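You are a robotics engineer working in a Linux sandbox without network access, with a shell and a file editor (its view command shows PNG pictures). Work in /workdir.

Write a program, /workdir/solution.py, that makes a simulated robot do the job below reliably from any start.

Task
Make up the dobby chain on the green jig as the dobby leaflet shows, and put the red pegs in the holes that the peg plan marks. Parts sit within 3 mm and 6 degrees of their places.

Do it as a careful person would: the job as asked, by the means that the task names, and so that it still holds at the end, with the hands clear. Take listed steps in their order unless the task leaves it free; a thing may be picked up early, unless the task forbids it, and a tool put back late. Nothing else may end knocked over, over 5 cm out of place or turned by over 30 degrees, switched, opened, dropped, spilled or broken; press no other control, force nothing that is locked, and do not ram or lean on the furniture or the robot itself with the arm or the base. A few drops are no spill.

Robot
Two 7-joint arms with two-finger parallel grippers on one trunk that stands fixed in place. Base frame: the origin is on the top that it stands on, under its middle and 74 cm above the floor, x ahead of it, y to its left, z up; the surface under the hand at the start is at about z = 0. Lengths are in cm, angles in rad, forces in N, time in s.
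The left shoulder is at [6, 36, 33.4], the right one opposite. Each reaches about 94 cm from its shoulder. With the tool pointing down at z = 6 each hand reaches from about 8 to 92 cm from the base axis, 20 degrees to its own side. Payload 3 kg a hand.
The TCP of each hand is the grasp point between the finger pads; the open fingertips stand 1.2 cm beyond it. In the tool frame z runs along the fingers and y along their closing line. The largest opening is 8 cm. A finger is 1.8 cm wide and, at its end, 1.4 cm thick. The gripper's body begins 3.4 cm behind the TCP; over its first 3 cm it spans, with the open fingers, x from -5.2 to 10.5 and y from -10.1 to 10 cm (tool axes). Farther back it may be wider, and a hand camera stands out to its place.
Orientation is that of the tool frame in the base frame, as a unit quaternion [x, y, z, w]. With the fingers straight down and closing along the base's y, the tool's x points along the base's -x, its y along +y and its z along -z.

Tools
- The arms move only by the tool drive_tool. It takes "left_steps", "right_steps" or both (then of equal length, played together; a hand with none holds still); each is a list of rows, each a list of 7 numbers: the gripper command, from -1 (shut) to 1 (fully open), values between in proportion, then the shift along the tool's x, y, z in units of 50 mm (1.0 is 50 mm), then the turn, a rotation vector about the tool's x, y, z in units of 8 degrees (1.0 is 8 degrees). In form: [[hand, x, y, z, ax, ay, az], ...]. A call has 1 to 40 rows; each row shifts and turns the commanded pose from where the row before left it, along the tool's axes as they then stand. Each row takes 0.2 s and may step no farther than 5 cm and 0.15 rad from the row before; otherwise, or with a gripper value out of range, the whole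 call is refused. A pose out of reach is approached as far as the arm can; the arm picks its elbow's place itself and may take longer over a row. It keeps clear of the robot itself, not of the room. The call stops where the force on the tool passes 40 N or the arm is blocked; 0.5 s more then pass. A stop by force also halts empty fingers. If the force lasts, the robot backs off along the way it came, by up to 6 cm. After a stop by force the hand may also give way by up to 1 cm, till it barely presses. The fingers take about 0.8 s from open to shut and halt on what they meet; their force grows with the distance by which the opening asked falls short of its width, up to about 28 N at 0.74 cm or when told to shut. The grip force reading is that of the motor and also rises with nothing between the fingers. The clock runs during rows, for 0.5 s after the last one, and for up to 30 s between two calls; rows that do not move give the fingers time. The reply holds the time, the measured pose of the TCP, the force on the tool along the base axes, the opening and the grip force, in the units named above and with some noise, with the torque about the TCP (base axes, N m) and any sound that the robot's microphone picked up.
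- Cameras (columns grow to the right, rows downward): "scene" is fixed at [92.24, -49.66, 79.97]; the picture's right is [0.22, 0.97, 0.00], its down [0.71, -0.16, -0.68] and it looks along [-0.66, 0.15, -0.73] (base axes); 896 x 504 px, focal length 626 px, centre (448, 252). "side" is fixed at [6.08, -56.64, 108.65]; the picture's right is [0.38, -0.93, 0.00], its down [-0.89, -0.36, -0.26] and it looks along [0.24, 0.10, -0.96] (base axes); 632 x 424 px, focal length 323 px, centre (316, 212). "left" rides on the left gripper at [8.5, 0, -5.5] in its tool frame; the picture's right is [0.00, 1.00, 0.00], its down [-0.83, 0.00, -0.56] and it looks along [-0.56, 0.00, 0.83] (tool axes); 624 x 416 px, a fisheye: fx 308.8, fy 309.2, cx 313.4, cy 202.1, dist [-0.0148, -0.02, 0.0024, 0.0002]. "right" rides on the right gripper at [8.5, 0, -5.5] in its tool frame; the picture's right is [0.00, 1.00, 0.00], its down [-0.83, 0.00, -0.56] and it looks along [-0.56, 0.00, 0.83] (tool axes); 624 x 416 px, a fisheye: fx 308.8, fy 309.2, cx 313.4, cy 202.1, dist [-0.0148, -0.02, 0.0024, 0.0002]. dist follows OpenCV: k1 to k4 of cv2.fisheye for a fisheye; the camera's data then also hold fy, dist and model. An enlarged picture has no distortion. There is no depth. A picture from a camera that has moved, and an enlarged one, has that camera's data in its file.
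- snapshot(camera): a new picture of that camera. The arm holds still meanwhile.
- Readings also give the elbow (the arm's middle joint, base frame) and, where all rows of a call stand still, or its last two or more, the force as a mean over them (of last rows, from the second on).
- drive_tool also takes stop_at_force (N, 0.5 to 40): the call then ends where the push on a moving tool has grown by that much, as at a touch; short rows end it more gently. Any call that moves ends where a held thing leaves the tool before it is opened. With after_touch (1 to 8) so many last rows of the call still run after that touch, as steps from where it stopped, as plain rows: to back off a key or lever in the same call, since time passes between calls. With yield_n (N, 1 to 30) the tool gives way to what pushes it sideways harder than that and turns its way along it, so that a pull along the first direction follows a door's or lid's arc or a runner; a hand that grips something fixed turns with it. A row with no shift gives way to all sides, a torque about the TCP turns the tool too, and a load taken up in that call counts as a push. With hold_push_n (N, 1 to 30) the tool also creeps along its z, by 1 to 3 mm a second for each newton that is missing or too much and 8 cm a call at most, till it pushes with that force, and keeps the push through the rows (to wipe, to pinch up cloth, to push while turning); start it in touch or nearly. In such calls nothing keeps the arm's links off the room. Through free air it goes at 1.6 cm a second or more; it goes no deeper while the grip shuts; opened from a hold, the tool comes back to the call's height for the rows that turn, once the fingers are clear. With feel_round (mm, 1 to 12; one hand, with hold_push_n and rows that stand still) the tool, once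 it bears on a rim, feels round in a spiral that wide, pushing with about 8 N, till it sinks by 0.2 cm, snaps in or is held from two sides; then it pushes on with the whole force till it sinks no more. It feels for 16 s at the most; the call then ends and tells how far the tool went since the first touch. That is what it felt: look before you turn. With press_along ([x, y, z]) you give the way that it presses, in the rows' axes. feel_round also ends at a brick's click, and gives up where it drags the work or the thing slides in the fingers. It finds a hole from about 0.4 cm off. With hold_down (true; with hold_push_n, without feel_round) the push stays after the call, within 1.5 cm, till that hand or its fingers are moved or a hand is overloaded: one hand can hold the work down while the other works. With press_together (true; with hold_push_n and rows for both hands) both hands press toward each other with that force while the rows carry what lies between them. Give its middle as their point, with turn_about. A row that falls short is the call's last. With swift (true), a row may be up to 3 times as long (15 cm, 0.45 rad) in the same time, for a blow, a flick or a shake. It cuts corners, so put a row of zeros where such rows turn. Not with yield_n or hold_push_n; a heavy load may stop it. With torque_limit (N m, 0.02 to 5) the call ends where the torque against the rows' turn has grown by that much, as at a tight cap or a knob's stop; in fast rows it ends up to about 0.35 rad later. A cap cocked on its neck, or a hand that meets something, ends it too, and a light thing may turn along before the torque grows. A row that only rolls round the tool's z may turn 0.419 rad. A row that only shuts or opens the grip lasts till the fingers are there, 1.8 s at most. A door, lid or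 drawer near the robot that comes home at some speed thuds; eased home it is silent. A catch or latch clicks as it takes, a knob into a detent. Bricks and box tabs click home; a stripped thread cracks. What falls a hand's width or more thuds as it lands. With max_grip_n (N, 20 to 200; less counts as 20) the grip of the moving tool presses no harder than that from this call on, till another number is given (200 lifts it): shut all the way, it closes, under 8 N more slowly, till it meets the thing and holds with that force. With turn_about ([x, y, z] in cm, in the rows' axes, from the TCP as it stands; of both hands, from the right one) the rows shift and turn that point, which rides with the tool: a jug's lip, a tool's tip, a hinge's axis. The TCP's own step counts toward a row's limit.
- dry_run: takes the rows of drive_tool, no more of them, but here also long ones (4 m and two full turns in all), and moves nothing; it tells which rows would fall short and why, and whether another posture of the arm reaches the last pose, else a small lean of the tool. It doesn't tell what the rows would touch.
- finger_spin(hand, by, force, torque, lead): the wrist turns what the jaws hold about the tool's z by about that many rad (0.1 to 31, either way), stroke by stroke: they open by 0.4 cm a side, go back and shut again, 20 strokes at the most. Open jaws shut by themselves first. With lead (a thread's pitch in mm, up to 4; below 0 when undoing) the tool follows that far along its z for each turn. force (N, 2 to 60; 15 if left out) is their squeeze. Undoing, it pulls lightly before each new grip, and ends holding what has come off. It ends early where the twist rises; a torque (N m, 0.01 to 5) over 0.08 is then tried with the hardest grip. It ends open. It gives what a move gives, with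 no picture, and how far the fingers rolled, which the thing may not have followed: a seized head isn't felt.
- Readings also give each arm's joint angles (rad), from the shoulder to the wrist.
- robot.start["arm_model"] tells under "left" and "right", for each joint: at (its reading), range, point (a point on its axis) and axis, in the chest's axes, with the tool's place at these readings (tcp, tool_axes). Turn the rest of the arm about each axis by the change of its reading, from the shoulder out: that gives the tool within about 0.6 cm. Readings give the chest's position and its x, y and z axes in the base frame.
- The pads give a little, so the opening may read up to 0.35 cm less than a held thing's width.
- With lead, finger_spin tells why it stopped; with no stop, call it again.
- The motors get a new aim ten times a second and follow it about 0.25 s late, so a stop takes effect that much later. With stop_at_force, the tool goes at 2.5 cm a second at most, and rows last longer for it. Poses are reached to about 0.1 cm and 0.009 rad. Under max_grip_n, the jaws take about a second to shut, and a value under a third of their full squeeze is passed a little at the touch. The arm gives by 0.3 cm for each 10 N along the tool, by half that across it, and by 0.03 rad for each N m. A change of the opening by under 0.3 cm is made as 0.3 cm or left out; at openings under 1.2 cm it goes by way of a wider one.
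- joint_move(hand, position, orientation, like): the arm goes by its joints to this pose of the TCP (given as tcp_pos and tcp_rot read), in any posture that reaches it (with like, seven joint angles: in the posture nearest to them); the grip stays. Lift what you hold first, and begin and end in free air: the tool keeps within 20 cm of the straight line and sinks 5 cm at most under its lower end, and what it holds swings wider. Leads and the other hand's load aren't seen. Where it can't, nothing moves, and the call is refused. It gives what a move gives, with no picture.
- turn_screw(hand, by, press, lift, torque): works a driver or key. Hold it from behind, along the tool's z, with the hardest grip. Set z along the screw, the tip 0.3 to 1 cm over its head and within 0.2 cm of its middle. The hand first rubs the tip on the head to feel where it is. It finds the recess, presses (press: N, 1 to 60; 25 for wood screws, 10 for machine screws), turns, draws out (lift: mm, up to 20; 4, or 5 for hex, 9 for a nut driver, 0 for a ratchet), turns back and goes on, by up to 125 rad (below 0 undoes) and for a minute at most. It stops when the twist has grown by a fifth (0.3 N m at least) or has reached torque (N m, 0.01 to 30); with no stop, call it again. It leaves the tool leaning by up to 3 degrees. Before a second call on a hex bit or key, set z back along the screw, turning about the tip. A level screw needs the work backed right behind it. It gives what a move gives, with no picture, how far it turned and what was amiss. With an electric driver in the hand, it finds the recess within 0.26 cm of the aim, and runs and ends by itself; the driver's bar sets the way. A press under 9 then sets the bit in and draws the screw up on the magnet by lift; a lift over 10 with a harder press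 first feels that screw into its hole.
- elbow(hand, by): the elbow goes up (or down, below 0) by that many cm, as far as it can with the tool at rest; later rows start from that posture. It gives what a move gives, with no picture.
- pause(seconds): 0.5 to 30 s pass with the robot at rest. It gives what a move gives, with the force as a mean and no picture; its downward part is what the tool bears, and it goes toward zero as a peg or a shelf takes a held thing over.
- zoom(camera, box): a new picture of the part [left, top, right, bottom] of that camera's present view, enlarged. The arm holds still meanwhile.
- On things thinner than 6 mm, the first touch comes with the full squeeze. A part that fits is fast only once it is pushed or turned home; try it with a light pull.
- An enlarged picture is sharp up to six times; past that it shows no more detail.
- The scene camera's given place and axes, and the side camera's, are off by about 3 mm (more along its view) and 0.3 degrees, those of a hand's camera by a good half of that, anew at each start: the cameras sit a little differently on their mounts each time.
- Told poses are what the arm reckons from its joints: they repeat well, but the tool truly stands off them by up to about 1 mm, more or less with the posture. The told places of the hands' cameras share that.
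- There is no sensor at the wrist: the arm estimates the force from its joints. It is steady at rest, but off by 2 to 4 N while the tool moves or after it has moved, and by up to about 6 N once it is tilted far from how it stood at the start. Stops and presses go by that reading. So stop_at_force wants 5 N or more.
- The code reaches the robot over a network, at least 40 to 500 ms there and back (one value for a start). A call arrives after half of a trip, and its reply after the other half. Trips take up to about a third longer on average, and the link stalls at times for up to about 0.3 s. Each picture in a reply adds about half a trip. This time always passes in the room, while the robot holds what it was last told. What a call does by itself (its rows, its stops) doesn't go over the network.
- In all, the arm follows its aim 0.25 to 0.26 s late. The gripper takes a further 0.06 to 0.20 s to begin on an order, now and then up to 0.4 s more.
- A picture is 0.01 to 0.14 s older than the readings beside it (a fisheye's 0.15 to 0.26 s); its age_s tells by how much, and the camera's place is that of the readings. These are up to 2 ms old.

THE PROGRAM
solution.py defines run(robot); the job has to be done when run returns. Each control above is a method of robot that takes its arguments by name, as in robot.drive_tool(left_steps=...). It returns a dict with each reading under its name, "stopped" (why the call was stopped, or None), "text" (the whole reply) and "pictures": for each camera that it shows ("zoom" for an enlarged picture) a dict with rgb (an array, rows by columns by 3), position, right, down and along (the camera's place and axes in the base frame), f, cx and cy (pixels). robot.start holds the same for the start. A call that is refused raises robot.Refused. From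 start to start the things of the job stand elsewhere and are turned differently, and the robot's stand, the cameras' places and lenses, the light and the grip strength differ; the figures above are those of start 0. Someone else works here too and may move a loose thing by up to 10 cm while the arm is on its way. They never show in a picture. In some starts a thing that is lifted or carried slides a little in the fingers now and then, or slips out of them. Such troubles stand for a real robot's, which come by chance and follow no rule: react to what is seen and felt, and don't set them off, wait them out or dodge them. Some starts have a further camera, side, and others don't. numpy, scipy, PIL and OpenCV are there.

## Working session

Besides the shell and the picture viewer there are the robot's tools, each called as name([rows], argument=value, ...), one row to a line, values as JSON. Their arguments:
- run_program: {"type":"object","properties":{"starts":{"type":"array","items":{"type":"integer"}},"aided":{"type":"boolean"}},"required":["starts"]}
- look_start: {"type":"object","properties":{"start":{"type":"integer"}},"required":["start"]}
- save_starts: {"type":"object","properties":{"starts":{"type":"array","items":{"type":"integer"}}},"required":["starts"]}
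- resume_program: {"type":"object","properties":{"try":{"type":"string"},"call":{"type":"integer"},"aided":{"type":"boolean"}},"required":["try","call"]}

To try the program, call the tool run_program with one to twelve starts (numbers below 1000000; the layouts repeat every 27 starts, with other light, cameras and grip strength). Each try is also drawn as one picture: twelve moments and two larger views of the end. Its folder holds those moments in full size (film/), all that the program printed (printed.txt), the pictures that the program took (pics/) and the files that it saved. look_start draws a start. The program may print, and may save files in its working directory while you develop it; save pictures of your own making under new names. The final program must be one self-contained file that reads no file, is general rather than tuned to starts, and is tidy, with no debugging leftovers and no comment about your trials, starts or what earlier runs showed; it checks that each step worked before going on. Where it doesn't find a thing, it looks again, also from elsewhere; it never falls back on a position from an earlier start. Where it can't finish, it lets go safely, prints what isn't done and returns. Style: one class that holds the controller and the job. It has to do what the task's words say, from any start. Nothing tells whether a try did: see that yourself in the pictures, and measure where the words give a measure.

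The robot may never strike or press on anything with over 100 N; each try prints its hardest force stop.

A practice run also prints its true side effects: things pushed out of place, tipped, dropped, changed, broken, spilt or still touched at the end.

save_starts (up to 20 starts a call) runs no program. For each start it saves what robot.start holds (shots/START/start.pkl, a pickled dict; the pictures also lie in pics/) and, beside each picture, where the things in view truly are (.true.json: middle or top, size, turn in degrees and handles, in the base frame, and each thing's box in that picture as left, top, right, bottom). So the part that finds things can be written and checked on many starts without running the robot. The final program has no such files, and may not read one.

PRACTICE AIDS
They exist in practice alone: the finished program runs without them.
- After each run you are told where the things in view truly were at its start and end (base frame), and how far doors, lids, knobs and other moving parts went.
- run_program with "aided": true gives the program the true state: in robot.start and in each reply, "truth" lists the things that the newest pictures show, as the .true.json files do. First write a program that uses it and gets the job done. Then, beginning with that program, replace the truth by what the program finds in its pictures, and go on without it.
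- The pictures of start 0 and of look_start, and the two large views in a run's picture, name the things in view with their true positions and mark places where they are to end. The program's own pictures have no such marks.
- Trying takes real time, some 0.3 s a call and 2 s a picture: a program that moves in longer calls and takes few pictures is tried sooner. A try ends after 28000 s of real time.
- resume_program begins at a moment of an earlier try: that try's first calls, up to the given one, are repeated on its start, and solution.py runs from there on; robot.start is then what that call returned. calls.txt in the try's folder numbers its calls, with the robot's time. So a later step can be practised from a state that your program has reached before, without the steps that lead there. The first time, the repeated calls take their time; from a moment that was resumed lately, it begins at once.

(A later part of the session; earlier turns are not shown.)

```bash
cd /workdir; cat src/70_planning.py src/80_job.py; cat dev/dbg.py; cat dev/lg.sh
```

```text
    # ------------------------------------------------------------ choosing how to move a part

    def stance(self, hand, kind, option, boxes):
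        """A tool option with the way in to it and a posture to start from, or None."""
        tool, bulk = option.tool, laden(kind, option.grasp)
        if not len(postures_for(hand, tool)):
            return None
        over = shift(z=3.8) @ tool
        rise = max(HOVER_HEIGHT - (carry(over, bulk[:, :3])[:, 2] - bulk[:, 3]).min(), 2.5)
        balls = hand_balls(option.opening)
        slants = [np.zeros(2), unit((self.jig - tool)[:2, 3]), 1.3 * unit((tool - MIRROR[hand] @ ARM_BASE)[:2, 3])]
        for slant in slants + ([-unit(tool[:2, 2])] if tool[2, 2] > -0.97 else []):
            hover = shift(*rise * slant, rise) @ over
            path = np.concatenate([between(hover, over, 3), between(over, tool, 3)[1:]])
            if clearance(path[:-1], balls, boxes).min() < 0:
                continue
            starts = self.free_postures(hand, hover, bulk)
            starts = postures = np.vstack([starts[:3], starts[3::len(starts) // 6 + 1]])
            for pose in path[[1, 2, 4]]:
                postures = follow(hand, postures, pose)
                reached = np.isfinite(postures[:, 0])
                if reached.any():
                    reached[reached] = self.room(hand, postures[reached], PALM_BALLS, close=True,
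                                                 opening=option.opening + 1) > 0
                starts, postures = starts[reached], postures[reached]
            if len(starts):
                strain = np.maximum(awkwardness(starts), awkwardness(postures))
                return Record(**vars(option), hand=hand, over=over, hover=hover, posture=starts[strain.argmin()],
                              strain=0.5 * strain.min())
        return None

    def cheapest(self, hands, kind, options, boxes, onward=None):
        """The best stance among the options; onward prices what follows it, None meaning no way."""
        def guess(hand, option):
            shunned = sum(failed == hand and np.abs(tool - option.tool)[:3, :3].max() < 0.3
                          and np.abs(tool - option.tool).max() < 1.5 for failed, tool in self.setbacks)
            return (option.cost + option.grasp.penalty + reach_cost(hand, option.tool)
                    + 0.3 * (hand != self.active) + 3 * shunned)

        found, barred = [], set()
        ranked = sorted(((guess(*pair), *pair) for pair in product(hands, options)), key=lambda entry: entry[0])
        for price, hand, option in ranked[:500]:
            if len(found) >= 5 or any(price > best.price - 1.0 for best in found):
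                break
            stance = (hand, id(option.grasp)) not in barred and self.stance(hand, kind, option, boxes)
            if stance:
                rest = onward(hand, option.grasp) if onward else Record(price=0.0)
                if rest is None:
                    barred.add((hand, id(option.grasp)))
                else:
                    stance.price = price + stance.strain + rest.price
                    found.append(stance)
        return min(found, key=lambda best: best.price, default=None)

    def way_on(self, hand, kind, grasp, way):
        """The plan for going on in one of the WAYS with a part held like this, or None."""
        key = hand, id(grasp), way
            planner = {"seat": self.plan_seat, "pass": self.plan_pass, "rest": self.plan_rest}[way]
            self.known[key] = planner(hand, kind, grasp)

    def plan_seat(self, hand, kind, grasp):
        places = self.open_places(kind)
        boxes = self.obstacles(but=[part for part in self.parts if part.kind == kind and not part.place])
        options = tool_options(kind, grasp, np.array([place.pose for place in places]), boxes, 0.3)
        for option in options:
            option.place = places[option.number]
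        return self.cheapest([hand], kind, options, boxes)

    def plan_rest(self, hand, kind, grasp):
        """How to lay a part on a clear spot of the table, as far as may be where both arms reach."""
        boxes = self.obstacles()
        rests = [rest for _, _, rests in RESTS[kind] for rest in rests if lowest(kind, rest) > -0.1]
        poses = np.array([self.jig @ shift(x, y) @ turn("z", yaw) @ rest for rest in rests
                          for x, y, yaw in lattice(range(-12, 9, 4), range(-48, 37, 4), (0, 90))])
        poses = poses[clearance(poses, PART_BALLS[kind], boxes[1:]) > 3.5]
        distances = np.linalg.norm(poses[:, :2, 3] - (34, 0), axis=1)
        nearest = np.argsort(distances)[:12 * len(rests)]
        options = tool_options(kind, grasp, poses[nearest], boxes, 0.3)
        for option in options:
            option.pose = poses[nearest[option.number]]
            option.cost += 0.1 * distances[nearest[option.number]]
        return self.cheapest([hand], kind, options, boxes)

    def plan_pass(self, giver, kind, held):
        for grasp in GRASPS[kind]:
            tools = second_grasps(kind, held, grasp) if grasp.pose[2, 2] < -0.5 else ()
            rest = len(tools) and self.way_on(OTHER[giver], kind, grasp, "seat")
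            for taken in tools if rest else ():
                meeting = self.meeting(giver, kind, held, taken)
                if meeting:
                    meeting.grasp = Record(pose=taken, width=grasp.width)
                    meeting.price = grasp.penalty + rest.price
                    return meeting
        return None

    def meeting(self, giver, kind, held, taken):
        """Postures of both arms from which a part can pass from one to the other, or None."""
        taker, bulk = OTHER[giver], laden(kind, held)
        spots = [(36, np.clip(self.jig[1, 3] + side, -14, 20), z) for side, z in ((24, 24), (-24, 24), (24, 34))]
        for pose in meeting_poses(giver, held.pose, taken, spots):
            giving, taking = pose @ held.pose, pose @ taken
            for offer in self.free_postures(giver, giving, bulk)[:1]:
                arm = whole_arm(giver, offer, bulk)
                for wait in self.free_postures(taker, taking @ shift(z=-STAND_OFF), COARSE_HAND, arm)[:1]:
                    take, leave = follow(taker, wait, taking), follow(giver, offer, giving @ shift(z=-STAND_OFF))
                    strain = awkwardness(np.vstack([offer, wait, take, leave]))
                    if np.all(strain < 4) and min(
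                            self.room(taker, take, COARSE_HAND, arm[:len(ARM_BALLS)], close=True),
                            self.room(giver, offer, COARSE_HAND, whole_arm(taker, take)[:len(ARM_BALLS)], close=True),
                            self.room(giver, leave, COARSE_HAND, whole_arm(taker, take), close=True)) > 0:
                        return Record(offer=offer, wait=wait)
        return None

    def plan_pick(self, part, way, boxes):
        grasps = [grasp for grasp in GRASPS[part.kind] if way != "seat" or grasp.pose[2, 2] < -0.5]
        best = None
        for wriggles, enough in zip(WRIGGLES[:3 if way == "rest" else 2], (0, 0.4, 0.1)):
            if best is None or best.gap < enough:
                options = [option for grasp, wriggle in product(grasps, wriggles)
                           for option in tool_options(part.kind, grasp, part.pose[None], boxes, 0.0, wriggle)]
                best = self.cheapest(HANDS, part.kind, options, boxes,
                                     lambda hand, grasp: self.way_on(hand, part.kind, grasp, way))
        return best

    def chain_to_come(self, kinds):
        return [b for kind in kinds for place in self.open_places(kind) for b in moved(place.pose, BODIES[kind])]

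    def stranded(self):
        """A loose part that the growing chain would put out of reach and how to move it now, or None."""
        self.known = {}
        loose = [part for part in self.parts if not part.place]
        for part in loose:
            earlier = KINDS[:KINDS.index(part.kind)]
            if box_distance(part.pose[None, :3, 3], self.chain_to_come(earlier))[0] > 12:
                continue
            soon = self.obstacles(but=[part] + [other for other in loose if other.kind in earlier])
            late = self.obstacles(but=loose) + self.chain_to_come([*earlier, part.kind])
            if not (self.plan_pick(part, "seat", soon + self.chain_to_come(earlier))
                    or self.plan_pick(part, "rest", late)):
                stance = self.plan_pick(part, "rest", self.obstacles(but=[part]))
                if stance:
                    return part, stance
        return None

    def next_pick(self, kind):
        """The loose part to take next and how.

        What lies on the jig or has to be reached over it goes first, then parts that need a slanted or
        endwise grasp while there is still room round their places; hemmed-in parts and hand-overs wait.
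        """
        def turn_of(plan):
            part, stance = plan
            spot = part.pose[None, :3, 3]
            on_jig = spot[0, 2] > 2 and box_distance(spot, moved(self.jig, BODIES["jig"][:1]))[0] < 4
            failures = sum(np.linalg.norm(tool[:2, 3] - spot[0, :2]) < 2.5 for _, tool in self.setbacks)
            urgent = clearance(stance.tool, PALM_BALLS, self.chain_to_come([kind])) < 0.5
            return (stance.cost - 0.7 * stance.grasp.penalty + 0.3 * (stance.hand != self.active)
                    - 10 * on_jig - 6 * urgent + 3 * failures)

        self.known = {}
        loose = [part for part in self.parts if part.kind == kind and not part.place]
        if not loose:
            raise RuntimeError(f"no loose {kind} is to be seen")
        for way in WAYS:
            plans = [(part, self.plan_pick(part, way, self.obstacles(but=[part]))) for part in loose]
            plans = [plan for plan in plans if plan[1]]
            if plans:
                return min(plans, key=turn_of)
        raise RuntimeError(f"no way was found to take hold of a {kind}")

    # ------------------------------------------------------------ handling a part

    def holds(self, hand):
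        return self.load[hand] is not None and self.width(hand) > 0.5

    def must(self, hand, goal, step=2.5, **guard):
        if not self.line(hand, goal, step, **guard):
            raise RuntimeError(f"the {hand} hand was stopped on its way")

    def back_off(self, hand):
        """Leave the work along the way that the hand came."""
        while self.way_out[hand]:
            self.line(hand, self.way_out[hand].pop(0), 1.5)

    def grip(self, hand, kind, pose, width):
        """Shut the fingers on a part that is believed to be at this pose."""
        self.set_fingers(hand, 0.0)
        if abs(self.width(hand) - width) > 0.35:
            found = self.width(hand)
            self.set_fingers(hand, min(max(found, width) + 0.6, 8.0))
            raise RuntimeError(f"the {hand} hand closed on {found:.1f} cm instead of a {kind}")
        self.load[hand] = Record(kind=kind, pose=inverse(pose) @ self.tool(hand), width=width, penalty=0.0)

    def release(self, hand, slack):
        self.set_fingers(hand, min(self.width(hand) + slack, 8.0))
        self.load[hand] = None

    def held(self, hand):
        return self.tool(hand) @ inverse(self.load[hand].pose)

    def gauge(self, hand, view=None):
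        """Check that the part is still held, and measure in a picture how it sits in the fingers."""
        load = self.load[hand]
        if view is None:
            view = self.picture(hand, *(() if load.kind == "lag" else (self.held(hand)[:3, 3], 3.5)))
        if not self.holds(hand):
            raise RuntimeError(f"a {load.kind} slipped out of the {hand} hand")
        found = held_part(view, self.tool(hand), load)
        if found is not None:
            load.pose = inverse(found) @ self.tool(hand)

    def pick(self, part, stance):
        hand, kind = stance.hand, part.kind
        self.travel(hand, stance.posture)
        if self.opening[hand] < 8:
            self.set_fingers(hand, 8.0)
        view = self.picture(hand, *(() if kind == "lag" else (part.pose[:3, 3], 5)))
        found = match([view], kind, part.pose, (0.4, 0.4, 0, 0, 0, 5), (0.8, 0.3, 0.15), self.obstacles(but=[part])[1:])
        if found.quality < 0.3:
            raise RuntimeError(f"a {kind} is no longer where it was seen")
        moved_by = found.pose @ inverse(part.pose)
        tool, over = moved_by @ stance.tool, moved_by @ stance.over
        self.set_fingers(hand, stance.opening + stance.gap)
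        self.way_out[hand] = [over, stance.hover]
        self.must(hand, over)
        self.must(hand, tool, 0.4, stop_at_force=8)
        self.grip(hand, kind, tool @ stance.skew @ inverse(tool) @ found.pose, stance.grasp.width)
        self.parts = [other for other in self.parts if other is not part]
        self.back_off(hand)
        self.gauge(hand)

    def hand_over(self, giver, meeting):
        taker, load = OTHER[giver], self.load[giver]
        self.travel(giver, meeting.offer)
        planned = self.held(giver)
        self.gauge(giver)
        way, spin = difference(planned, self.held(giver))
        if np.linalg.norm(way) > 0.5 or np.linalg.norm(spin) > 0.2:
            return giver
        self.set_fingers(taker, meeting.grasp.width + 1.2)
        self.travel(taker, meeting.wait, alone=False)
        tool = self.held(giver) @ meeting.grasp.pose
        self.way_out[taker] = [tool @ shift(z=-STAND_OFF)]
        self.must(taker, tool @ shift(z=-3))
        self.must(taker, tool, 0.4, stop_at_force=8)
        self.grip(taker, load.kind, self.held(giver), meeting.grasp.width)
        self.way_out[taker], self.way_out[giver] = [], [self.tool(giver) @ shift(z=-STAND_OFF)]
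        self.release(giver, 1.0)
        self.back_off(giver)
        self.travel(giver, PARKED, alone=False)
        self.gauge(taker)
        return taker

    def sight(self, hand, place):
        """Where the held part has to end, from one picture of it and of its place."""
        kind, target = place.kind, place.pose
        view = self.picture(hand, *(() if kind == "lag" else ((self.held(hand) + target)[:3, 3] / 2, 5.5)))
        self.gauge(hand, view)
        if not place.holes:
            return aligned(kind, target, self.held(hand))
        boxes = [b for part in self.parts if part.kind != "lag" for b in moved(part.pose, BODIES[part.kind])]
        boxes += moved(self.held(hand), BODIES[kind])
        planned, seen = [], []
        for slot, spot in place.holes:
            lag = fit([view], slot, LAG_TOP, (0.2, 0.2, 0.1, 0, 0, 0.4), (0.5, 0.2, 0.08), boxes)
            if lag.quality < 0.25:
                raise RuntimeError("a lag is not to be seen in its slot")
            planned.append(carry(slot, [spot])[0])
            seen.append(carry(lag.pose, [spot])[0])
        yaw = np.arcsin(np.cross(unit(planned[-1] - planned[0]), unit(seen[-1] - seen[0]))[2])
        target = shift(*np.mean(seen, 0) - np.mean(planned, 0)) @ target @ turn("z", np.degrees(yaw))
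        return aligned(kind, target, self.held(hand))

    def insert(self, hand, stance):
        place, load = stance.place, self.load[hand]
        kind, depth = place.kind, SEAT_DEPTH[place.kind]
        self.travel(hand, stance.posture)
        target = self.sight(hand, place)
        way, spin = difference(stance.tool, target @ load.pose)
        if np.linalg.norm(way) > 0.8 or np.linalg.norm(spin) > 0.2:
            return False
        self.way_out[hand] = [shift(z=3.8) @ target @ load.pose, stance.hover]
        self.must(hand, self.way_out[hand][0])
        for _ in range(3):
            self.must(hand, shift(z=depth + 0.6) @ target @ load.pose, 0.5, stop_at_force=10)
            target = self.sight(hand, place)
            self.line(hand, shift(z=depth + 0.2) @ target @ load.pose, 0.2, stop_at_force=8)
            self.line(hand, shift(z=-0.3) @ target @ load.pose, 0.2, stop_at_force=8)
            if self.held(hand)[2, 3] - target[2, 3] > 0.4 * depth:
                self.call("drive_tool", **{f"{hand}_steps": [[-1, 0, 0, 0, 0, 0, 0]] * 4}, hold_push_n=8, feel_round=4,
                          press_along=(-self.tool(hand)[2, :3]).tolist())
            if self.held(hand)[2, 3] - target[2, 3] < 0.4 * depth:
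                break
        else:
            raise RuntimeError(f"a {kind} would not go into its place")
        self.way_out[hand][0] = shift(z=3.8) @ self.tool(hand)
        self.release(hand, 0.4 if kind == "lag" else 0.55)
        self.back_off(hand)
        self.set_fingers(hand, 8.0)
        view = self.picture(hand, *(() if kind == "lag" else (target[:3, 3], 4)))
        found = match([view], kind, target, (0.15, 0.15, 0.15, 0, 0, 1), (0.6, 0.25, 0.12), self.obstacles()[1:])
        if found.quality < 0.25 or not sits_in(place, found.pose):
            raise RuntimeError(f"a {kind} does not sit in its place")
        self.parts.append(Record(kind=kind, pose=place.pose, place=place, certain=True))
        return True

    def rest(self, hand):
        """Lay the held part on a clear spot of the table, or failing that right below the hand."""
        kind = self.load[hand].kind
        stance = self.plan_rest(hand, kind, self.load[hand])
        self.way_out[hand] = [self.tool(hand)]
        if stance:
            self.travel(hand, stance.posture)
            self.way_out[hand] = [stance.over, stance.hover]
            self.line(hand, stance.over, 1.0, stop_at_force=8)
        self.line(hand, shift(z=-lowest(kind, self.held(hand)) - 0.15) @ self.tool(hand), 0.25, stop_at_force=6)
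        pose = settled(kind, self.held(hand), self.supports())
        self.release(hand, 1.0)
        self.back_off(hand)
        self.parts.append(Record(kind=kind, pose=pose, place=None, certain=True))

    def deliver(self, hand):
        """Seat the held part, by way of the other hand where its grasp won't do, or rest it for a new grasp."""
        for _ in range(5):
            load, self.known = self.load[hand], {}
            seat = self.way_on(hand, load.kind, load, "seat")
            meeting = None if seat else self.way_on(hand, load.kind, load, "pass")
            if meeting:
                hand = self.hand_over(hand, meeting)
            elif not seat:
                break
            elif self.insert(hand, seat):
                return
        self.rest(hand)

    # ------------------------------------------------------------ the job

    def clear_hands(self):
        """Come away from the work and put down whatever the hands hold."""
        for hand in HANDS:
            if self.load[hand] and not self.holds(hand):
                self.release(hand, 1.2)
            self.back_off(hand)
        for hand in HANDS:
            if self.load[hand]:
                self.rest(hand)

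    def prepare(self):
        for hand in HANDS:
            tool = self.tool(hand)
            if tool[0, 3] > 30 and tool[2, 3] < 38 and not self.cast:
                self.line(hand, shift(-4, 0, 42 - tool[2, 3]) @ tool, 4)
        for hand in reversed(HANDS):
            if hand not in self.cast:
                self.calibrate(hand)
        self.jig = self.locate_jig()

    def move(self, part, stance, finish):
        """Pick a part and finish with it; a grasp that comes to grief is shunned from then on."""
        self.setbacks.append((stance.hand, stance.tool))
        self.pick(part, stance)
        finish(stance.hand)
        self.setbacks.pop()

    def make_chain(self):
        """Fill the open places in the leaflet's order: lags, links, pegs."""
        for _ in range(3):
            plan = self.stranded()
            if not plan:
                break
            self.move(*plan, self.rest)
        for kind in KINDS:
            picks = 2 * len(self.open_places(kind)) + 1
            while self.open_places(kind):
                if not picks:
                    raise RuntimeError(f"new grasps bring no {kind} nearer to its place")
                picks -= 1
                self.move(*self.next_pick(kind), self.deliver)

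    def missing(self):
        return {kind: len(self.open_places(kind)) for kind in KINDS if self.open_places(kind)}

    def work(self):
        """Survey and build in turns, till a survey finds the chain complete or nothing helps."""
        fewest, patience = np.inf, 0
        while patience < 6:
            patience += 1
            try:
                self.clear_hands()
                if self.jig is None:
                    self.prepare()
                self.survey(8 if self.places and len(self.parts) < len(self.places) else 0)
                if not self.missing():
                    break
                if sum(self.missing().values()) < fewest:
                    fewest, patience = sum(self.missing().values()), 0
                self.make_chain()
            except (RuntimeError, self.robot.Refused) as trouble:
                print(f"Setback: {trouble}.")
        try:
            self.clear_hands()
            for hand in (self.active, OTHER[self.active]):
                self.travel(hand, PARKED, alone=False)
        except (RuntimeError, self.robot.Refused) as trouble:
            print(f"The arms could not be parked: {trouble}.")
        if not self.places:
            print("Not done: the chain was not begun.")
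        elif self.missing():
            print("Not done, still to be placed:", ", ".join(f"{n} {kind}(s)" for kind, n in self.missing().items()))
        else:
            print("The chain is made up and pegged.")


def run(robot):
    DobbyChain(robot).work()


# ================================================================ development add-on
import pickle, time, traceback
np.set_printoptions(precision=2, suppress=True, linewidth=200)
DBG = Record(n=0, out=None, views=None, truth={}, me=None, shots=0, deep=0, stops=[])


def log(*a):
    print(f"[{DBG.n}]", *a, file=DBG.out, flush=True)


def brief(pose):
    return f"{pose[:3, 3]} z{pose[:3, 2]} yaw{np.degrees(np.arctan2(pose[1, 0], pose[0, 0])):.1f}"


_call = DobbyChain.call
def call(self, control, **arguments):
    DBG.n += 1
    try:
        r = _call(self, control, **arguments)
    except self.robot.Refused as e:
        log("!! refused", control, e, np.array(arguments.get("like", [])), self.posture(arguments.get("hand", "right"))); raise
    hand = arguments.get("hand") or arguments.get("camera") or ("left" if "left_steps" in arguments else "right")
    if control in ("drive_tool", "joint_move"):
        extra = {k: v for k, v in arguments.items() if k in ("stop_at_force", "feel_round")}
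        log("   ", control[:5], hand, len(arguments.get(hand + "_steps", [])), extra or "", np.array(r[hand + "_tcp_pos"]), "w", r[hand + "_width"],
            "F", np.array(r[hand + "_contact_force"]), "t", r["time"], r["stopped"] or "")
        if "short" in r["text"]:
            log("!! short", r["text"][r["text"].index("short") - 40:][:200])
        if r["stopped"] and not extra:
            DBG.stops.append((DBG.n, r["stopped"][:50]))
    if control in ("zoom", "snapshot"):
        DBG.truth = r.get("truth", [])
    return r
DobbyChain.call = call

_develop = DobbyChain.develop
def develop(self, hand, view, tool):
    view = _develop(self, hand, view, tool)
    view.n = DBG.n
    d = {k: v for k, v in vars(view).items() if k not in ("maps", "smooth", "rgb")}
    d.update(hand=hand, tool=tool, cast=self.cast[hand], truth=DBG.truth, width=self.width(hand), error=self.camera_error[hand], load=self.load[hand],
             jpg=cv2.imencode(".jpg", view.rgb[..., ::-1], [cv2.IMWRITE_JPEG_QUALITY, 96, cv2.IMWRITE_JPEG_SAMPLING_FACTOR, cv2.IMWRITE_JPEG_SAMPLING_FACTOR_444])[1])
    pickle.dump(("view", d), DBG.views); DBG.views.flush()
    return view
DobbyChain.develop = develop

NAMES = {"lag": "dobby lag", "link": "brass link", "peg": "dobby peg"}
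def versus(kind, pose):
    near = [t for t in DBG.truth if t["name"] == NAMES[kind] and np.linalg.norm(np.array(t["centre"]) - pose[:3, 3]) < 2]
    t = min(near, key=lambda t: np.linalg.norm(np.array(t["centre"]) - pose[:3, 3]), default=None)
    return "" if t is None else f"| err {pose[:3, 3] - t['centre']} tyaw {t.get('yaw')} ttilt {t.get('tilt')}"

_fit = fit
def fit(views, pose, model, freedom, reaches, boxes=(), axes=np.eye(3)):
    r = _fit(views, pose, model, freedom, reaches, boxes, axes)
    if not DBG.deep:
        name = next((k for k, m in MODELS.items() if m is model), "top" if model is LAG_TOP else "pads")
        way, spin = difference(pose, r.pose)
        log("  fit", name, f"q{r.quality:.2f} n{r.count} moved", way, np.degrees(spin), versus(name, r.pose) if name in NAMES else "")
        pickle.dump(("fit", dict(n=DBG.n, views=[getattr(v, "n", -1) for v in views], name=name, pose=pose, freedom=freedom, reaches=reaches, boxes=boxes, axes=axes, result=r.pose)), DBG.views)
    return r

def wrap(name, before=None, after=None, deep=False):
    inner = getattr(DobbyChain, name)
    def outer(self, *a, **k):
        log(name, before(self, *a) if before else "")
        t = time.process_time(); DBG.deep += deep
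        try:
            r = inner(self, *a, **k)
        except RuntimeError as e:
            log("!!", name, e); raise
        finally:
            DBG.deep -= deep
        if after:
            log(name, f"done {time.process_time() - t:.1f}s", after(self, r, *a))
        return r
    setattr(DobbyChain, name, outer)

def keep(self):
    pickle.dump(("state", dict(n=DBG.n, **{k: getattr(self, k) for k in ("jig", "tall", "low", "parts", "places", "load", "active", "cast", "camera_error")},
                               reading={k: v for k, v in self.reading.items() if k != "pictures"})), DBG.views); DBG.views.flush()
    return ""

def listing(self, *a):
    keep(self)
    return "".join(f"\n      {p.kind} {brief(p.pose)} {'SEATED' if p.place else ''}" for p in self.parts)

def plan(st):
    return f"{st.hand} w{st.grasp.width} pitch{np.degrees(np.arccos(np.clip(-st.grasp.pose[2, 2], -1, 1))):.0f} gap{st.gap:.2f} tool {brief(st.tool)}"

wrap("calibrate", lambda s, h: h, lambda s, r, h: f"{s.cast[h]} {s.camera_error[h]}")
wrap("locate_jig", None, lambda s, r: brief(r))
wrap("read_plan", None, lambda s, r, p: r.astype(int).tolist())
wrap("blind_spot_views", None, lambda s, r, *a: len(r))
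wrap("survey", None, listing, deep=True)
wrap("inspect", lambda s, p: f"{p.kind} {brief(p.pose)}", lambda s, r, p: f"{brief(p.pose)} {versus(p.kind, p.pose)}")
wrap("next_pick", lambda s, k: k + keep(s), lambda s, r, k: brief(r[0].pose) + " " + plan(r[1]))
wrap("pick")
wrap("gauge", None, lambda s, r, h, *a: f"tool in part {brief(s.load[h].pose)}")
wrap("hand_over", lambda s, *a: keep(s))
wrap("insert", lambda s, h, st: f"{st.place.pose[:3, 3]} {plan(st)}" + keep(s), lambda s, r, *a: r)
wrap("sight", None, lambda s, r, h, p: f"target-place {(r - p.pose)[:3, 3]} held-target {(s.held(h) - r)[:3, 3]}")
wrap("rest", lambda s, h: h + keep(s), lambda s, r, h: brief(s.parts[-1].pose))
wrap("stranded", lambda s: keep(s), lambda s, r: r and brief(r[0].pose) + " " + plan(r[1]))


def run(robot):
    DBG.out, DBG.views = open("dbg.txt", "w"), open("views.pkl", "wb")
    me = DobbyChain(robot)
    try:
        me.work()
    except Exception:
        print(traceback.format_exc()[-900:])
    print("calls", DBG.n, "time", me.reading["time"], "cpu", round(time.process_time()), "stops", DBG.stops[:3], "feels", open("dbg.txt").read().count("feel_round"))
    DBG.out.close(); DBG.views.close()
#!/bin/bash
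# lg.sh run from to : log lines between call numbers, without chatter
awk -v a=$2 -v b=$3 '/^\[/{n=substr($1,2)+0} n>=a&&n<=b' /workdir/runs/$1/dbg.txt | grep -v -E "^(left|right)_|\] (gauge|sight|pick) $" | sed -E 's/stopped in row ([0-9]+) \((left|right) hand\): the force on the tool changed.*/TOUCH r\1/; s/ +/ /g' | cut -c1-${4:-170}
```

```bash
cd /workdir; ls runs | tail -20; for s in 0 1 2 4 5 7 8 9 10 12; do echo "== $s"; grep -E '!!|left the tool' runs/019_start$s/dbg.txt | grep -v refused | sed -E 's/ +/ /g' | cut -c1-150 | head -24; done
```

```text
016_start21
017_start0
017_start21
017_start22
018_start0
019_start0
019_start1
019_start10
019_start12
019_start14
019_start2
019_start3
019_start4
019_start5
019_start7
019_start8
019_start9
020_start14
020_start2
021_start2
== 0
[97] drive left 16 {'stop_at_force': 6} [35.14 2.94 2.7 ] w 0.0 F [ 1.8 -0.6 1.9] t 184.3 stopped in row 12 (left hand): the held thing left the tool;
[225] drive right 3 [ 18.03 -51.97 6.63] w 0.0 F [ 0. -1.7 -1.1] t 391.0 stopped in row 3 (right hand): the held thing left the tool; the commanded po
[228] !! gauge a link slipped out of the right hand
[228] !! pick a link slipped out of the right hand
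[460] !! gauge a link slipped out of the left hand
[460] !! hand_over a link slipped out of the left hand
[569] joint left 0 [36.31 -7.29 23.59] w 0.0 F [ 2.7 -2. 0.2] t 1028.5 stopped (left hand): the held thing left the tool; the commanded pose is now th
[569] !! hand_over the left arm was stopped on its way
[688] !! insert the right arm did not get where it was sent
[975] !! insert the right arm did not get where it was sent
[1033] !! insert the right arm did not get where it was sent
[1120] !! insert the right arm did not get where it was sent
[1178] !! insert the right arm did not get where it was sent
[1244] !! insert the right arm did not get where it was sent
[1302] joint right 0 [34.32 0.91 16.3 ] w 0.0 F [ 0. -1.3 -0.6] t 2356.1 stopped (right hand): the held thing left the tool; the commanded pose is now
[1302] !! insert the right arm was stopped on its way
[1428] !! insert the right arm did not get where it was sent
[1503] !! sight a lag is not to be seen in its slot
[1503] !! insert a lag is not to be seen in its slot
== 1
[396] drive right 3 [51.09 -4.75 6.58] w 0.92 F [-0.5 -0.1 -1.7] t 604.0 stopped in row 3 (right hand): the held thing left the tool; the commanded po
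[399] !! gauge a link slipped out of the right hand
[399] !! pick a link slipped out of the right hand
[502] drive right 3 [54.1 -6.71 5.78] w 0.0 F [-1. 0.6 -0.6] t 798.9 stopped in row 3 (right hand): the held thing left the tool; the commanded pose i
[505] !! gauge a link slipped out of the right hand
[505] !! pick a link slipped out of the right hand
[644] !! next_pick no loose link is to be seen
[737] joint right 0 [25.67 26.39 10.5 ] w 0.0 F [-0.8 -0.9 -1.5] t 1221.9 stopped (right hand): the held thing left the tool; the commanded pose is no
[737] !! rest the right arm was stopped on its way
[798] !! inspect no clear way for the left arm
[798] !! survey no clear way for the left arm
== 2
[86] !! inspect the left arm did not get where it was sent
[86] !! survey the left arm did not get where it was sent
== 4
[241] !! insert the right arm did not get where it was sent
[307] !! pick the right hand closed on 0.0 cm instead of a link
[544] !! short 5, 6 at its end (1 is at the shoulder); short by 0.0 cm and 0.0 rad)
[545] !! short 5, 6 at its end (1 is at the shoulder); short by 0.3 cm and 0.052 rad)
[545] !! insert the right hand was stopped on its way
[889] !! insert the right arm did not get where it was sent
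[957] !! pick the right hand closed on 0.0 cm instead of a link
[1038] drive right 4 [ 46.35 -62.66 10.98] w 0.0 F [ 0.3 -0.3 -3.6] t 1629.1 stopped in row 4 (right hand): the held thing left the tool; the commande
[1040] !! gauge a peg slipped out of the right hand
[1040] !! pick a peg slipped out of the right hand
[1151] !! insert the right arm did not get where it was sent
[1224] !! insert the right arm did not get where it was sent
[1285] !! insert the right arm did not get where it was sent
[1341] !! next_pick no loose link is to be seen
[1430] !! insert the right arm did not get where it was sent
[1528] !! hand_over the right arm did not get where it was sent
[1532] !! rest the right arm did not get where it was sent
[1537] !! rest the right arm did not get where it was sent
[1542] !! rest the right arm did not get where it was sent
== 5
[176] !! pick the left hand was stopped on its way
== 7
== 8
[242] !! pick a link is no longer where it was seen
[521] !! pick a link is no longer where it was seen
[660] joint left 0 [31.62 9.08 13.57] w 0.0 F [-0.1 0.1 -0.3] t 1070.6 stopped (left hand): the held thing left the tool; the commanded pose is now th
[660] !! insert the left arm was stopped on its way
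[810] !! sight a lag is not to be seen in its slot
[810] !! insert a lag is not to be seen in its slot
[838] !! survey no clear way for the left arm
[932] !! sight a lag is not to be seen in its slot
[932] !! insert a lag is not to be seen in its slot
== 9
[215] !! pick the right hand closed on 3.2 cm instead of a link
[369] drive right 3 [ 46.03 -40.36 6.82] w 0.0 F [-1.4 0.4 -0.6] t 639.6 stopped in row 3 (right hand): the held thing left the tool; the commanded po
[372] !! gauge a link slipped out of the right hand
[372] !! pick a link slipped out of the right hand
[475] !! pick the right hand closed on 0.0 cm instead of a link
[564] !! pick a link is no longer where it was seen
[618] !! pick the right hand was stopped on its way
[676] !! pick the right hand was stopped on its way
[741] !! pick the right hand closed on 0.0 cm instead of a link
[898] !! insert the right arm did not get where it was sent
[951] !! insert the right arm did not get where it was sent
[953] joint right 0 [ 3.63 -79.71 18.38] w 0.0 F [-1.1 0.3 0.4] t 1792.0 stopped (right hand): the held thing left the tool; the commanded pose is now
[953] !! rest the right arm was stopped on its way
[1079] !! insert the right arm did not get where it was sent
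[1128] joint right 0 [39.83 -8.68 18.58] w 0.0 F [-1. -1. 0.7] t 2153.9 stopped (right hand): the held thing left the tool; the commanded pose is now 
[1128] !! insert the right arm was stopped on its way
[1240] !! insert the right arm did not get where it was sent
[1505] !! insert the right arm did not get where it was sent
[1557] !! insert the right arm did not get where it was sent
[1612] !! insert the right arm did not get where it was sent
[1665] !! insert the right arm did not get where it was sent
[1726] !! insert the right arm did not get where it was sent
[1779] !! insert the right arm did not get where it was sent
[1834] !! insert the right arm did not get where it was sent
== 10
[357] !! next_pick no loose link is to be seen
== 12
[131] !! pick the right hand was stopped on its way
[341] joint right 0 [48.65 -3.67 18.6 ] w 0.0 F [ 2.5 -0.3 0.3] t 497.7 stopped (right hand): the held thing left the tool; the commanded pose is now 
[341] !! insert the right arm was stopped on its way
[462] drive left 3 [ 32.59 -42.08 6.75] w 0.0 F [-1.8 -0.3 1. ] t 694.5 stopped in row 3 (left hand): the held thing left the tool; the commanded pose
[465] !! gauge a link slipped out of the left hand
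[465] !! pick a link slipped out of the left hand
[638] !! pick the left hand closed on 0.0 cm instead of a link
[764] !! insert the right arm did not get where it was sent
[769] !! rest the right arm did not get where it was sent
[774] !! rest the right arm did not get where it was sent
[781] !! rest the right arm did not get where it was sent
[786] !! rest the right arm did not get where it was sent
[791] !! rest the right arm did not get where it was sent
[938] !! next_pick no way was found to take hold of a link
```

```bash
cd /workdir; dev/lg.sh 019_start0 85 100 190; echo; dev/lg.sh 019_start0 214 228 190;  echo; dev/lg.sh 019_start1 386 399 190; echo; dev/lg.sh 019_start1 490 505 190
```

```text
[85] drive left 1 [ 25.04 -32.52 10.27] w 1.76 F [ 3.5 -1.5 -0.2] t 158.7 
[86] drive left 3 [ 20.07 -32.13 5.42] w 1.76 F [ 4.1 -0.6 -0.5] t 160.1 
[87] drive left 10 {'stop_at_force': 8} [ 20.01 -32.15 1.59] w 1.76 F [ 3.6 -0.6 -0.5] t 162.8 
[88] drive left 1 [ 20.03 -32.15 1.62] w 0.56 F [ 3.4 -1.2 0.1] t 164.2 
[89] drive left 3 [ 20.04 -32.18 5.3 ] w 0.56 F [ 2.8 -1.2 -1.7] t 165.6 
[90] drive left 5 [ 25.13 -32.53 10.29] w 0.56 F [ 1.8 -0.5 -1.8] t 167.4 
[92] fit peg q0.43 n15 moved [-0.03 0.1 0.1 ] [-0.02 0.31 -0. ] | err [0.06 0.16 0.05] tyaw 94.0 ttilt 90
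[92] fit peg q0.43 n15 moved [-0.02 0.1 0.11] [-0.02 0.27 -0. ] | err [0.08 0.16 0.06] tyaw 94.0 ttilt 90
[92] fit peg q0.27 n15 moved [ 0.02 0.09 -0.08] [ 0.02 -0.33 0. ] | err [0.29 0.16 1. ] tyaw 94.0 ttilt 90
[92] fit peg q0.27 n13 moved [-0.04 0.1 0.01] [ 0.01 -0.15 0. ] | err [0.02 0.16 0.48] tyaw 94.0 ttilt 90
[92] fit peg q0.28 n10 moved [-0.08 0.12 0.44] [ 0.28 -4.6 0.02] | err [ 0.23 0.18 -0.09] tyaw 94.0 ttilt 90
[92] fit peg q0.03 n34 moved [ 0.18 0.04 -0.33] [ 0.22 -3.5 0.01] | err [ 0.96 0.13 -1.3 ] tyaw 94.0 ttilt 90
[92] gauge done 0.2s tool in part [-1.02 -0.03 -1.7 ] z[ 0.94 -0.01 0.34] yaw-0.2
[92] rest left
[93] joint left 0 [ 50.22 -18.93 16.24] w 0.56 F [ 0.4 -0.7 -0.1] t 171.8 
[94] joint left 0 [24.73 -8.93 24.61] w 0.56 F [ 1.4 -2. -0.3] t 176.7 
[95] joint left 0 [35.2 3.08 10.3 ] w 0.56 F [ 1.2 -1.5 1.1] t 178.8 
[96] drive left 5 {'stop_at_force': 8} [35.12 2.9 5.41] w 0.56 F [ 2.2 -1. 2.3] t 181.5 
[97] drive left 16 {'stop_at_force': 6} [35.14 2.94 2.7 ] w 0.0 F [ 1.8 -0.6 1.9] t 184.3 stopped in row 12 (left hand): the held thing left the tool; the commanded pose is now the measured 
[98] drive left 1 [35.13 2.94 2.7 ] w 1.0 F [ 1.9 -0.4 1.9] t 185.5 
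[99] drive left 2 [35.09 3. 5.42] w 1.0 F [ 2.3 -0.8 -0.7] t 186.7 
[100] drive left 4 [35.2 2.98 10.3 ] w 1.0 F [ 0. -1.1 0.3] t 188.3 
[100] rest done 0.6s [36.84 2.97 1.68] z[ 1. 0. -0.] yaw-139.3
[100] stranded 
[100] stranded done 2.8s None
[100] next_pick lag
[100] next_pick done 0.5s [19.42 4.12 0.75] z[0. 0. 1.] yaw10.7 left w2.6 pitch15 gap1.00 tool [19.5 4.14 2.24] z[-0.25 -0.05 -0.97] yaw10.7

[214] joint left 0 [50.05 59.27 47.74] w 8.0 F [ 1.2 0.4 -0.3] t 368.6 
[215] joint left 0 [ 9.07 79.16 36.92] w 8.0 F [ 2. -1.1 0.3] t 372.0 
[216] joint right 0 [ 5.17 -67.85 16.76] w 8.0 F [ 2.4 -2.1 0.1] t 375.6 
[217] joint right 0 [ 1.31 -65.95 25.08] w 8.0 F [-1. -0.4 -0.3] t 378.3 
[218] joint right 0 [ 17.97 -52.06 11.67] w 8.0 F [-0.5 -0.9 0.1] t 381.0 
[220] fit link q0.56 n64 moved [-0.01 0.01 0. ] [0. 0. 0.87] | err [ 0.17 -0.11 -0.07] tyaw 53.0 ttilt 0
[221] drive right 1 [ 17.98 -52.07 11.67] w 2.48 F [-0.4 -0.9 0. ] t 384.2 
[222] drive right 2 [ 17.92 -51.91 6.71] w 2.48 F [-0.6 -1.8 -0.4] t 385.3 
[223] drive right 10 {'stop_at_force': 8} [ 18. -52.08 2.97] w 2.48 F [-0.5 -2. 1.7] t 388.1 
[224] drive right 1 [ 18. -52.08 2.97] w 1.12 F [-0.3 -2. 1.6] t 389.4 
[225] drive right 3 [ 18.03 -51.97 6.63] w 0.0 F [ 0. -1.7 -1.1] t 391.0 stopped in row 3 (right hand): the held thing left the tool; the commanded pose is now the measured one
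[226] drive right 4 [ 17.97 -52.01 11.63] w 0.0 F [-1. -2.7 -1.9] t 392.6 
[228] !! gauge a link slipped out of the right hand
[228] !! pick a link slipped out of the right hand

[387] fit link q0.61 n69 moved [ 0.03 0.18 -0.16] [0. 0. 1.57] | err [ 0.03 0.19 -0. ] tyaw 93.0 ttilt 0
[387] insert done 0.4s True
[387] next_pick link
[387] next_pick done 2.2s [50.99 -4.81 2.51] z[ 0.09 -0. -1. ] yaw88.7 right w4.0 pitch180 gap0.86 tool [50.97 -4.81 2.76] z[ 0.09 -0. -1. ] yaw178.7
[388] joint right 0 [45.16 7.07 19.09] w 7.98 F [-0.5 0.1 0.2] t 593.1 
[389] joint right 0 [47.92 -2.77 10.18] w 7.98 F [-1.3 0.6 0.5] t 594.4 
[391] fit link q0.40 n77 moved [0.08 0.12 0. ] [-0. 0. -0.22] | err [0.08 0.12 1.41] tyaw 179.0 ttilt 0
[392] drive right 1 [47.92 -2.77 10.22] w 5.17 F [-0.8 0.1 0.1] t 597.0 
[393] drive right 3 [51.13 -4.66 6.52] w 5.17 F [-0.4 0.4 0.1] t 598.2 
[394] drive right 10 {'stop_at_force': 8} [50.98 -4.67 2.85] w 5.17 F [0.3 0.1 0.5] t 600.9 
[395] drive right 1 [51. -4.66 2.86] w 3.91 F [-0.8 0.3 -1.1] t 602.6 
[396] drive right 3 [51.09 -4.75 6.58] w 0.92 F [-0.5 -0.1 -1.7] t 604.0 stopped in row 3 (right hand): the held thing left the tool; the commanded pose is now the measured one
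[397] drive right 4 [47.92 -2.76 10.18] w 0.0 F [ 0.3 0.5 -0.6] t 605.5 
[399] !! gauge a link slipped out of the right hand
[399] !! pick a link slipped out of the right hand

[490] joint left 0 [44.49 27.35 42.32] w 7.96 F [ 0.6 0.2 -1.5] t 779.0 
[491] joint left 0 [39.05 61.16 38.83] w 7.96 F [ 1.3 -0.7 0. ] t 781.2 
[492] joint left 0 [ 9.04 79.2 36.97] w 7.96 F [ 1.2 0.7 -0.3] t 783.3 
[493] joint right 0 [ 46.05 -68.38 36.57] w 7.98 F [ 1. -0.1 0.2] t 785.7 
[494] joint right 0 [ 60.97 -23.87 37.88] w 7.98 F [ 1.5 -0.9 -1.1] t 787.9 
[495] joint right 0 [54.01 -6.8 11.51] w 7.98 F [ 1.7 -0.7 0.1] t 789.7 
[497] fit link q0.34 n67 moved [0.1 0.17 0. ] [ 0. 0. -0.19] | err [ 0.05 0.14 -1.3 ] tyaw -24.0 ttilt 180
[498] drive right 1 [54.01 -6.83 11.54] w 1.96 F [ 1.7 -0.7 0.1] t 792.5 
[499] drive right 3 [54.12 -6.68 5.8 ] w 1.96 F [ 0.1 0.9 -0.7] t 793.9 
[500] drive right 10 {'stop_at_force': 8} [54.12 -6.73 1.98] w 1.96 F [-0.1 0.3 1.5] t 796.6 
[501] drive right 1 [54.12 -6.74 1.99] w 1.1 F [ 0. -0.5 1.5] t 797.6 
[502] drive right 3 [54.1 -6.71 5.78] w 0.0 F [-1. 0.6 -0.6] t 798.9 stopped in row 3 (right hand): the held thing left the tool; the commanded pose is now the measured one
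[503] drive right 4 [54.07 -6.88 11.45] w 0.0 F [ 0.2 -0.2 -1.1] t 800.3 
[505] !! gauge a link slipped out of the right hand
[505] !! pick a link slipped out of the right hand
```

```bash
cd /workdir; grep -n "insert \[" runs/019_start7/dbg.txt | cut -c1-150 | head -30; cat dev/sh.py; cat dev/d3.py
```

```text
129:[149] insert [26.82  6.91  2.7 ] left w2.6 pitch30 gap1.00 tool [26.85  6.82  4.41] z[-0.    0.5  -0.87] yaw89.5
170:[177] insert [35.62  6.9   2.7 ] left w2.6 pitch15 gap1.00 tool [35.64  6.93  4.37] z[ 0.    0.25 -0.97] yaw90.1
211:[205] insert [40.02  6.9   2.7 ] left w2.6 pitch15 gap0.30 tool [40.04  6.8   4.23] z[ 0.    0.25 -0.97] yaw90.0
256:[237] insert [31.22  6.9   2.7 ] right w2.6 pitch0 gap0.28 tool [31.23  6.75  4.04] z[-0. -0. -1.] yaw-89.9
296:[264] insert [37.81 -2.7   3.4 ] right w1.15 pitch2 gap0.79 tool [37.3  -2.72  4.91] z[ 0.03  0.   -1.  ] yaw179.7
340:[291] insert [33.41 -2.7   3.4 ] right w1.15 pitch13 gap1.00 tool [33.49 -2.71  5.18] z[-0.22 -0.01 -0.98] yaw179.7
384:[318] insert [29.01 -2.69  3.4 ] right w1.15 pitch12 gap0.76 tool [29.34 -2.69  4.97] z[-0.21  0.   -0.98] yaw-180.0
431:[348] insert [37.83 16.5   3.4 ] right w1.15 pitch2 gap0.88 tool [37.78 16.51  4.95] z[ 0.03 -0.   -1.  ] yaw179.7
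478:[378] insert [33.43 16.5   3.4 ] right w1.15 pitch13 gap1.00 tool [33.34 16.53  5.18] z[-0.23  0.   -0.97] yaw179.9
553:[423] insert [29.03 16.51  3.4 ] left w1.15 pitch0 gap0.89 tool [29.13 16.43  4.96] z[ 0.01  0.   -1.  ] yaw179.6
633:[462] insert [35.62  5.5   4.  ] left w1.2 pitch1 gap1.00 tool [35.42  5.48  5.52] z[ 0.02 -0.02 -1.  ] yaw135.1
675:[489] insert [35.62  8.3   4.  ] left w1.2 pitch1 gap0.72 tool [35.43  8.44  5.66] z[ 0.01 -0.02 -1.  ] yaw134.7
722:[517] insert [40.02  5.5   4.  ] left w1.2 pitch41 gap0.97 tool [40.55  6.36  5.37] z[-0.33 -0.58 -0.75] yaw59.8
766:[546] insert [26.82  2.71  4.  ] left w1.2 pitch1 gap1.00 tool [26.68  2.74  5.59] z[ 0.   -0.02 -1.  ] yaw120.0
807:[572] insert [31.22  8.3   4.  ] left w1.2 pitch2 gap1.00 tool [31.1   8.39  5.51] z[ 0.03 -0.02 -1.  ] yaw134.5
853:[599] insert [40.03 13.9   4.  ] left w1.2 pitch1 gap0.77 tool [39.86 13.98  5.38] z[ 0.02 -0.02 -1.  ] yaw134.9
895:[626] insert [35.62 -0.1   4.  ] left w1.2 pitch2 gap0.71 tool [35.54 -0.02  5.59] z[ 0.02 -0.03 -1.  ] yaw119.7
943:[659] insert [31.23 11.1   4.  ] right w1.2 pitch2 gap0.90 tool [31.24 11.05  5.39] z[ 0.02  0.03 -1.  ] yaw-120.0
1014:[706] insert [26.83 11.11  4.  ] right w1.2 pitch20 gap1.00 tool [26.81 11.07  6.27] z[-0.18 -0.3  -0.94] yaw-120.4
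1093:[757] insert [26.83 13.91  4.  ] right w1.2 pitch1 gap0.78 tool [26.74 13.76  6.11] z[ 0.01  0.01 -1.  ] yaw-120.0
# sh.py run n n n ... : pictures with the logged fits drawn (cyan result)
exec(open('/workdir/dev/d3.py').read())
ims=[]; name=None; sc=0.7; cols=3
for a in sys.argv[1:]:
    if '_' in a: name=a; continue
    if a[0]=='s': sc=float(a[1:]); continue
    if a[0]=='c': cols=int(a[1:]); continue
    n=int(a); v=view(name,n); im=v.rgb.copy()
    for f in runlog(name).fits:
        if n in f.views: draw(v,f.result,model_of(f.name),im,boxes=f.boxes)
    cv2.putText(im,f'{name} {n}',(3,14),0,0.55,(255,255,0),1); ims.append(im)
save('/workdir/dev/v.png',ims,min(cols,len(ims)),sc)
exec(open('/workdir/dev/data.py').read())
exec(''.join(open(f).read() for f in sorted(glob.glob('/workdir/src/[6-8]*.py'))))
_C={}
def runlog(name):
    if name not in _C:
        f=open(f'/workdir/runs/{name}/views.pkl','rb'); L=Record(views={},fits=[],states=[])
        while True:
            try: k,d=pickle.load(f)
            except Exception: break
            if k=='view': L.views[d['n']]=d
            elif k=='fit': L.fits.append(Record(**d))
            else: L.states.append(d)
        _C[name]=L
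    return _C[name]
def view(name,n):
    v=Record(**runlog(name).views[n]); v.rgb=np.ascontiguousarray(cv2.imdecode(v.jpg,1)[...,::-1])
    v.smooth=cv2.GaussianBlur(v.rgb.astype(np.float32),(0,0),0.7); v.maps=colour_maps(v.rgb,v.cast)
    v.blocks=hand_blocks(v.tool,v.width)
    return v
def restore(name,n):
    d=[s for s in runlog(name).states if s['n']<=n][-1]; c=DobbyChain(Record(start=d['reading'])); vars(c).update(d); return c
def draw(v,pose,model,im=None,col=(0,255,255),sc=1,boxes=()):
    if im is None: im=cv2.resize(v.rgb,None,fx=sc,fy=sc,interpolation=cv2.INTER_CUBIC)
    P,N,O=outline(v,pose,model,boxes)
    for a,b in (project(v,P)+.5)*sc-.5: cv2.circle(im,(int(round(a*8)),int(round(b*8))),8,col,-1,cv2.LINE_AA,3)
    return im
def model_of(n): return LAG_TOP if n=='top' else PADS if n=='pads' else MODELS[n]
def crop(im,c,r):
    im=cv2.copyMakeBorder(im,r,r,r,r,cv2.BORDER_CONSTANT); x,y=np.clip(np.round(c).astype(int),0,np.array(im.shape[1::-1])-2*r); return im[y:y+2*r,x:x+2*r]
```

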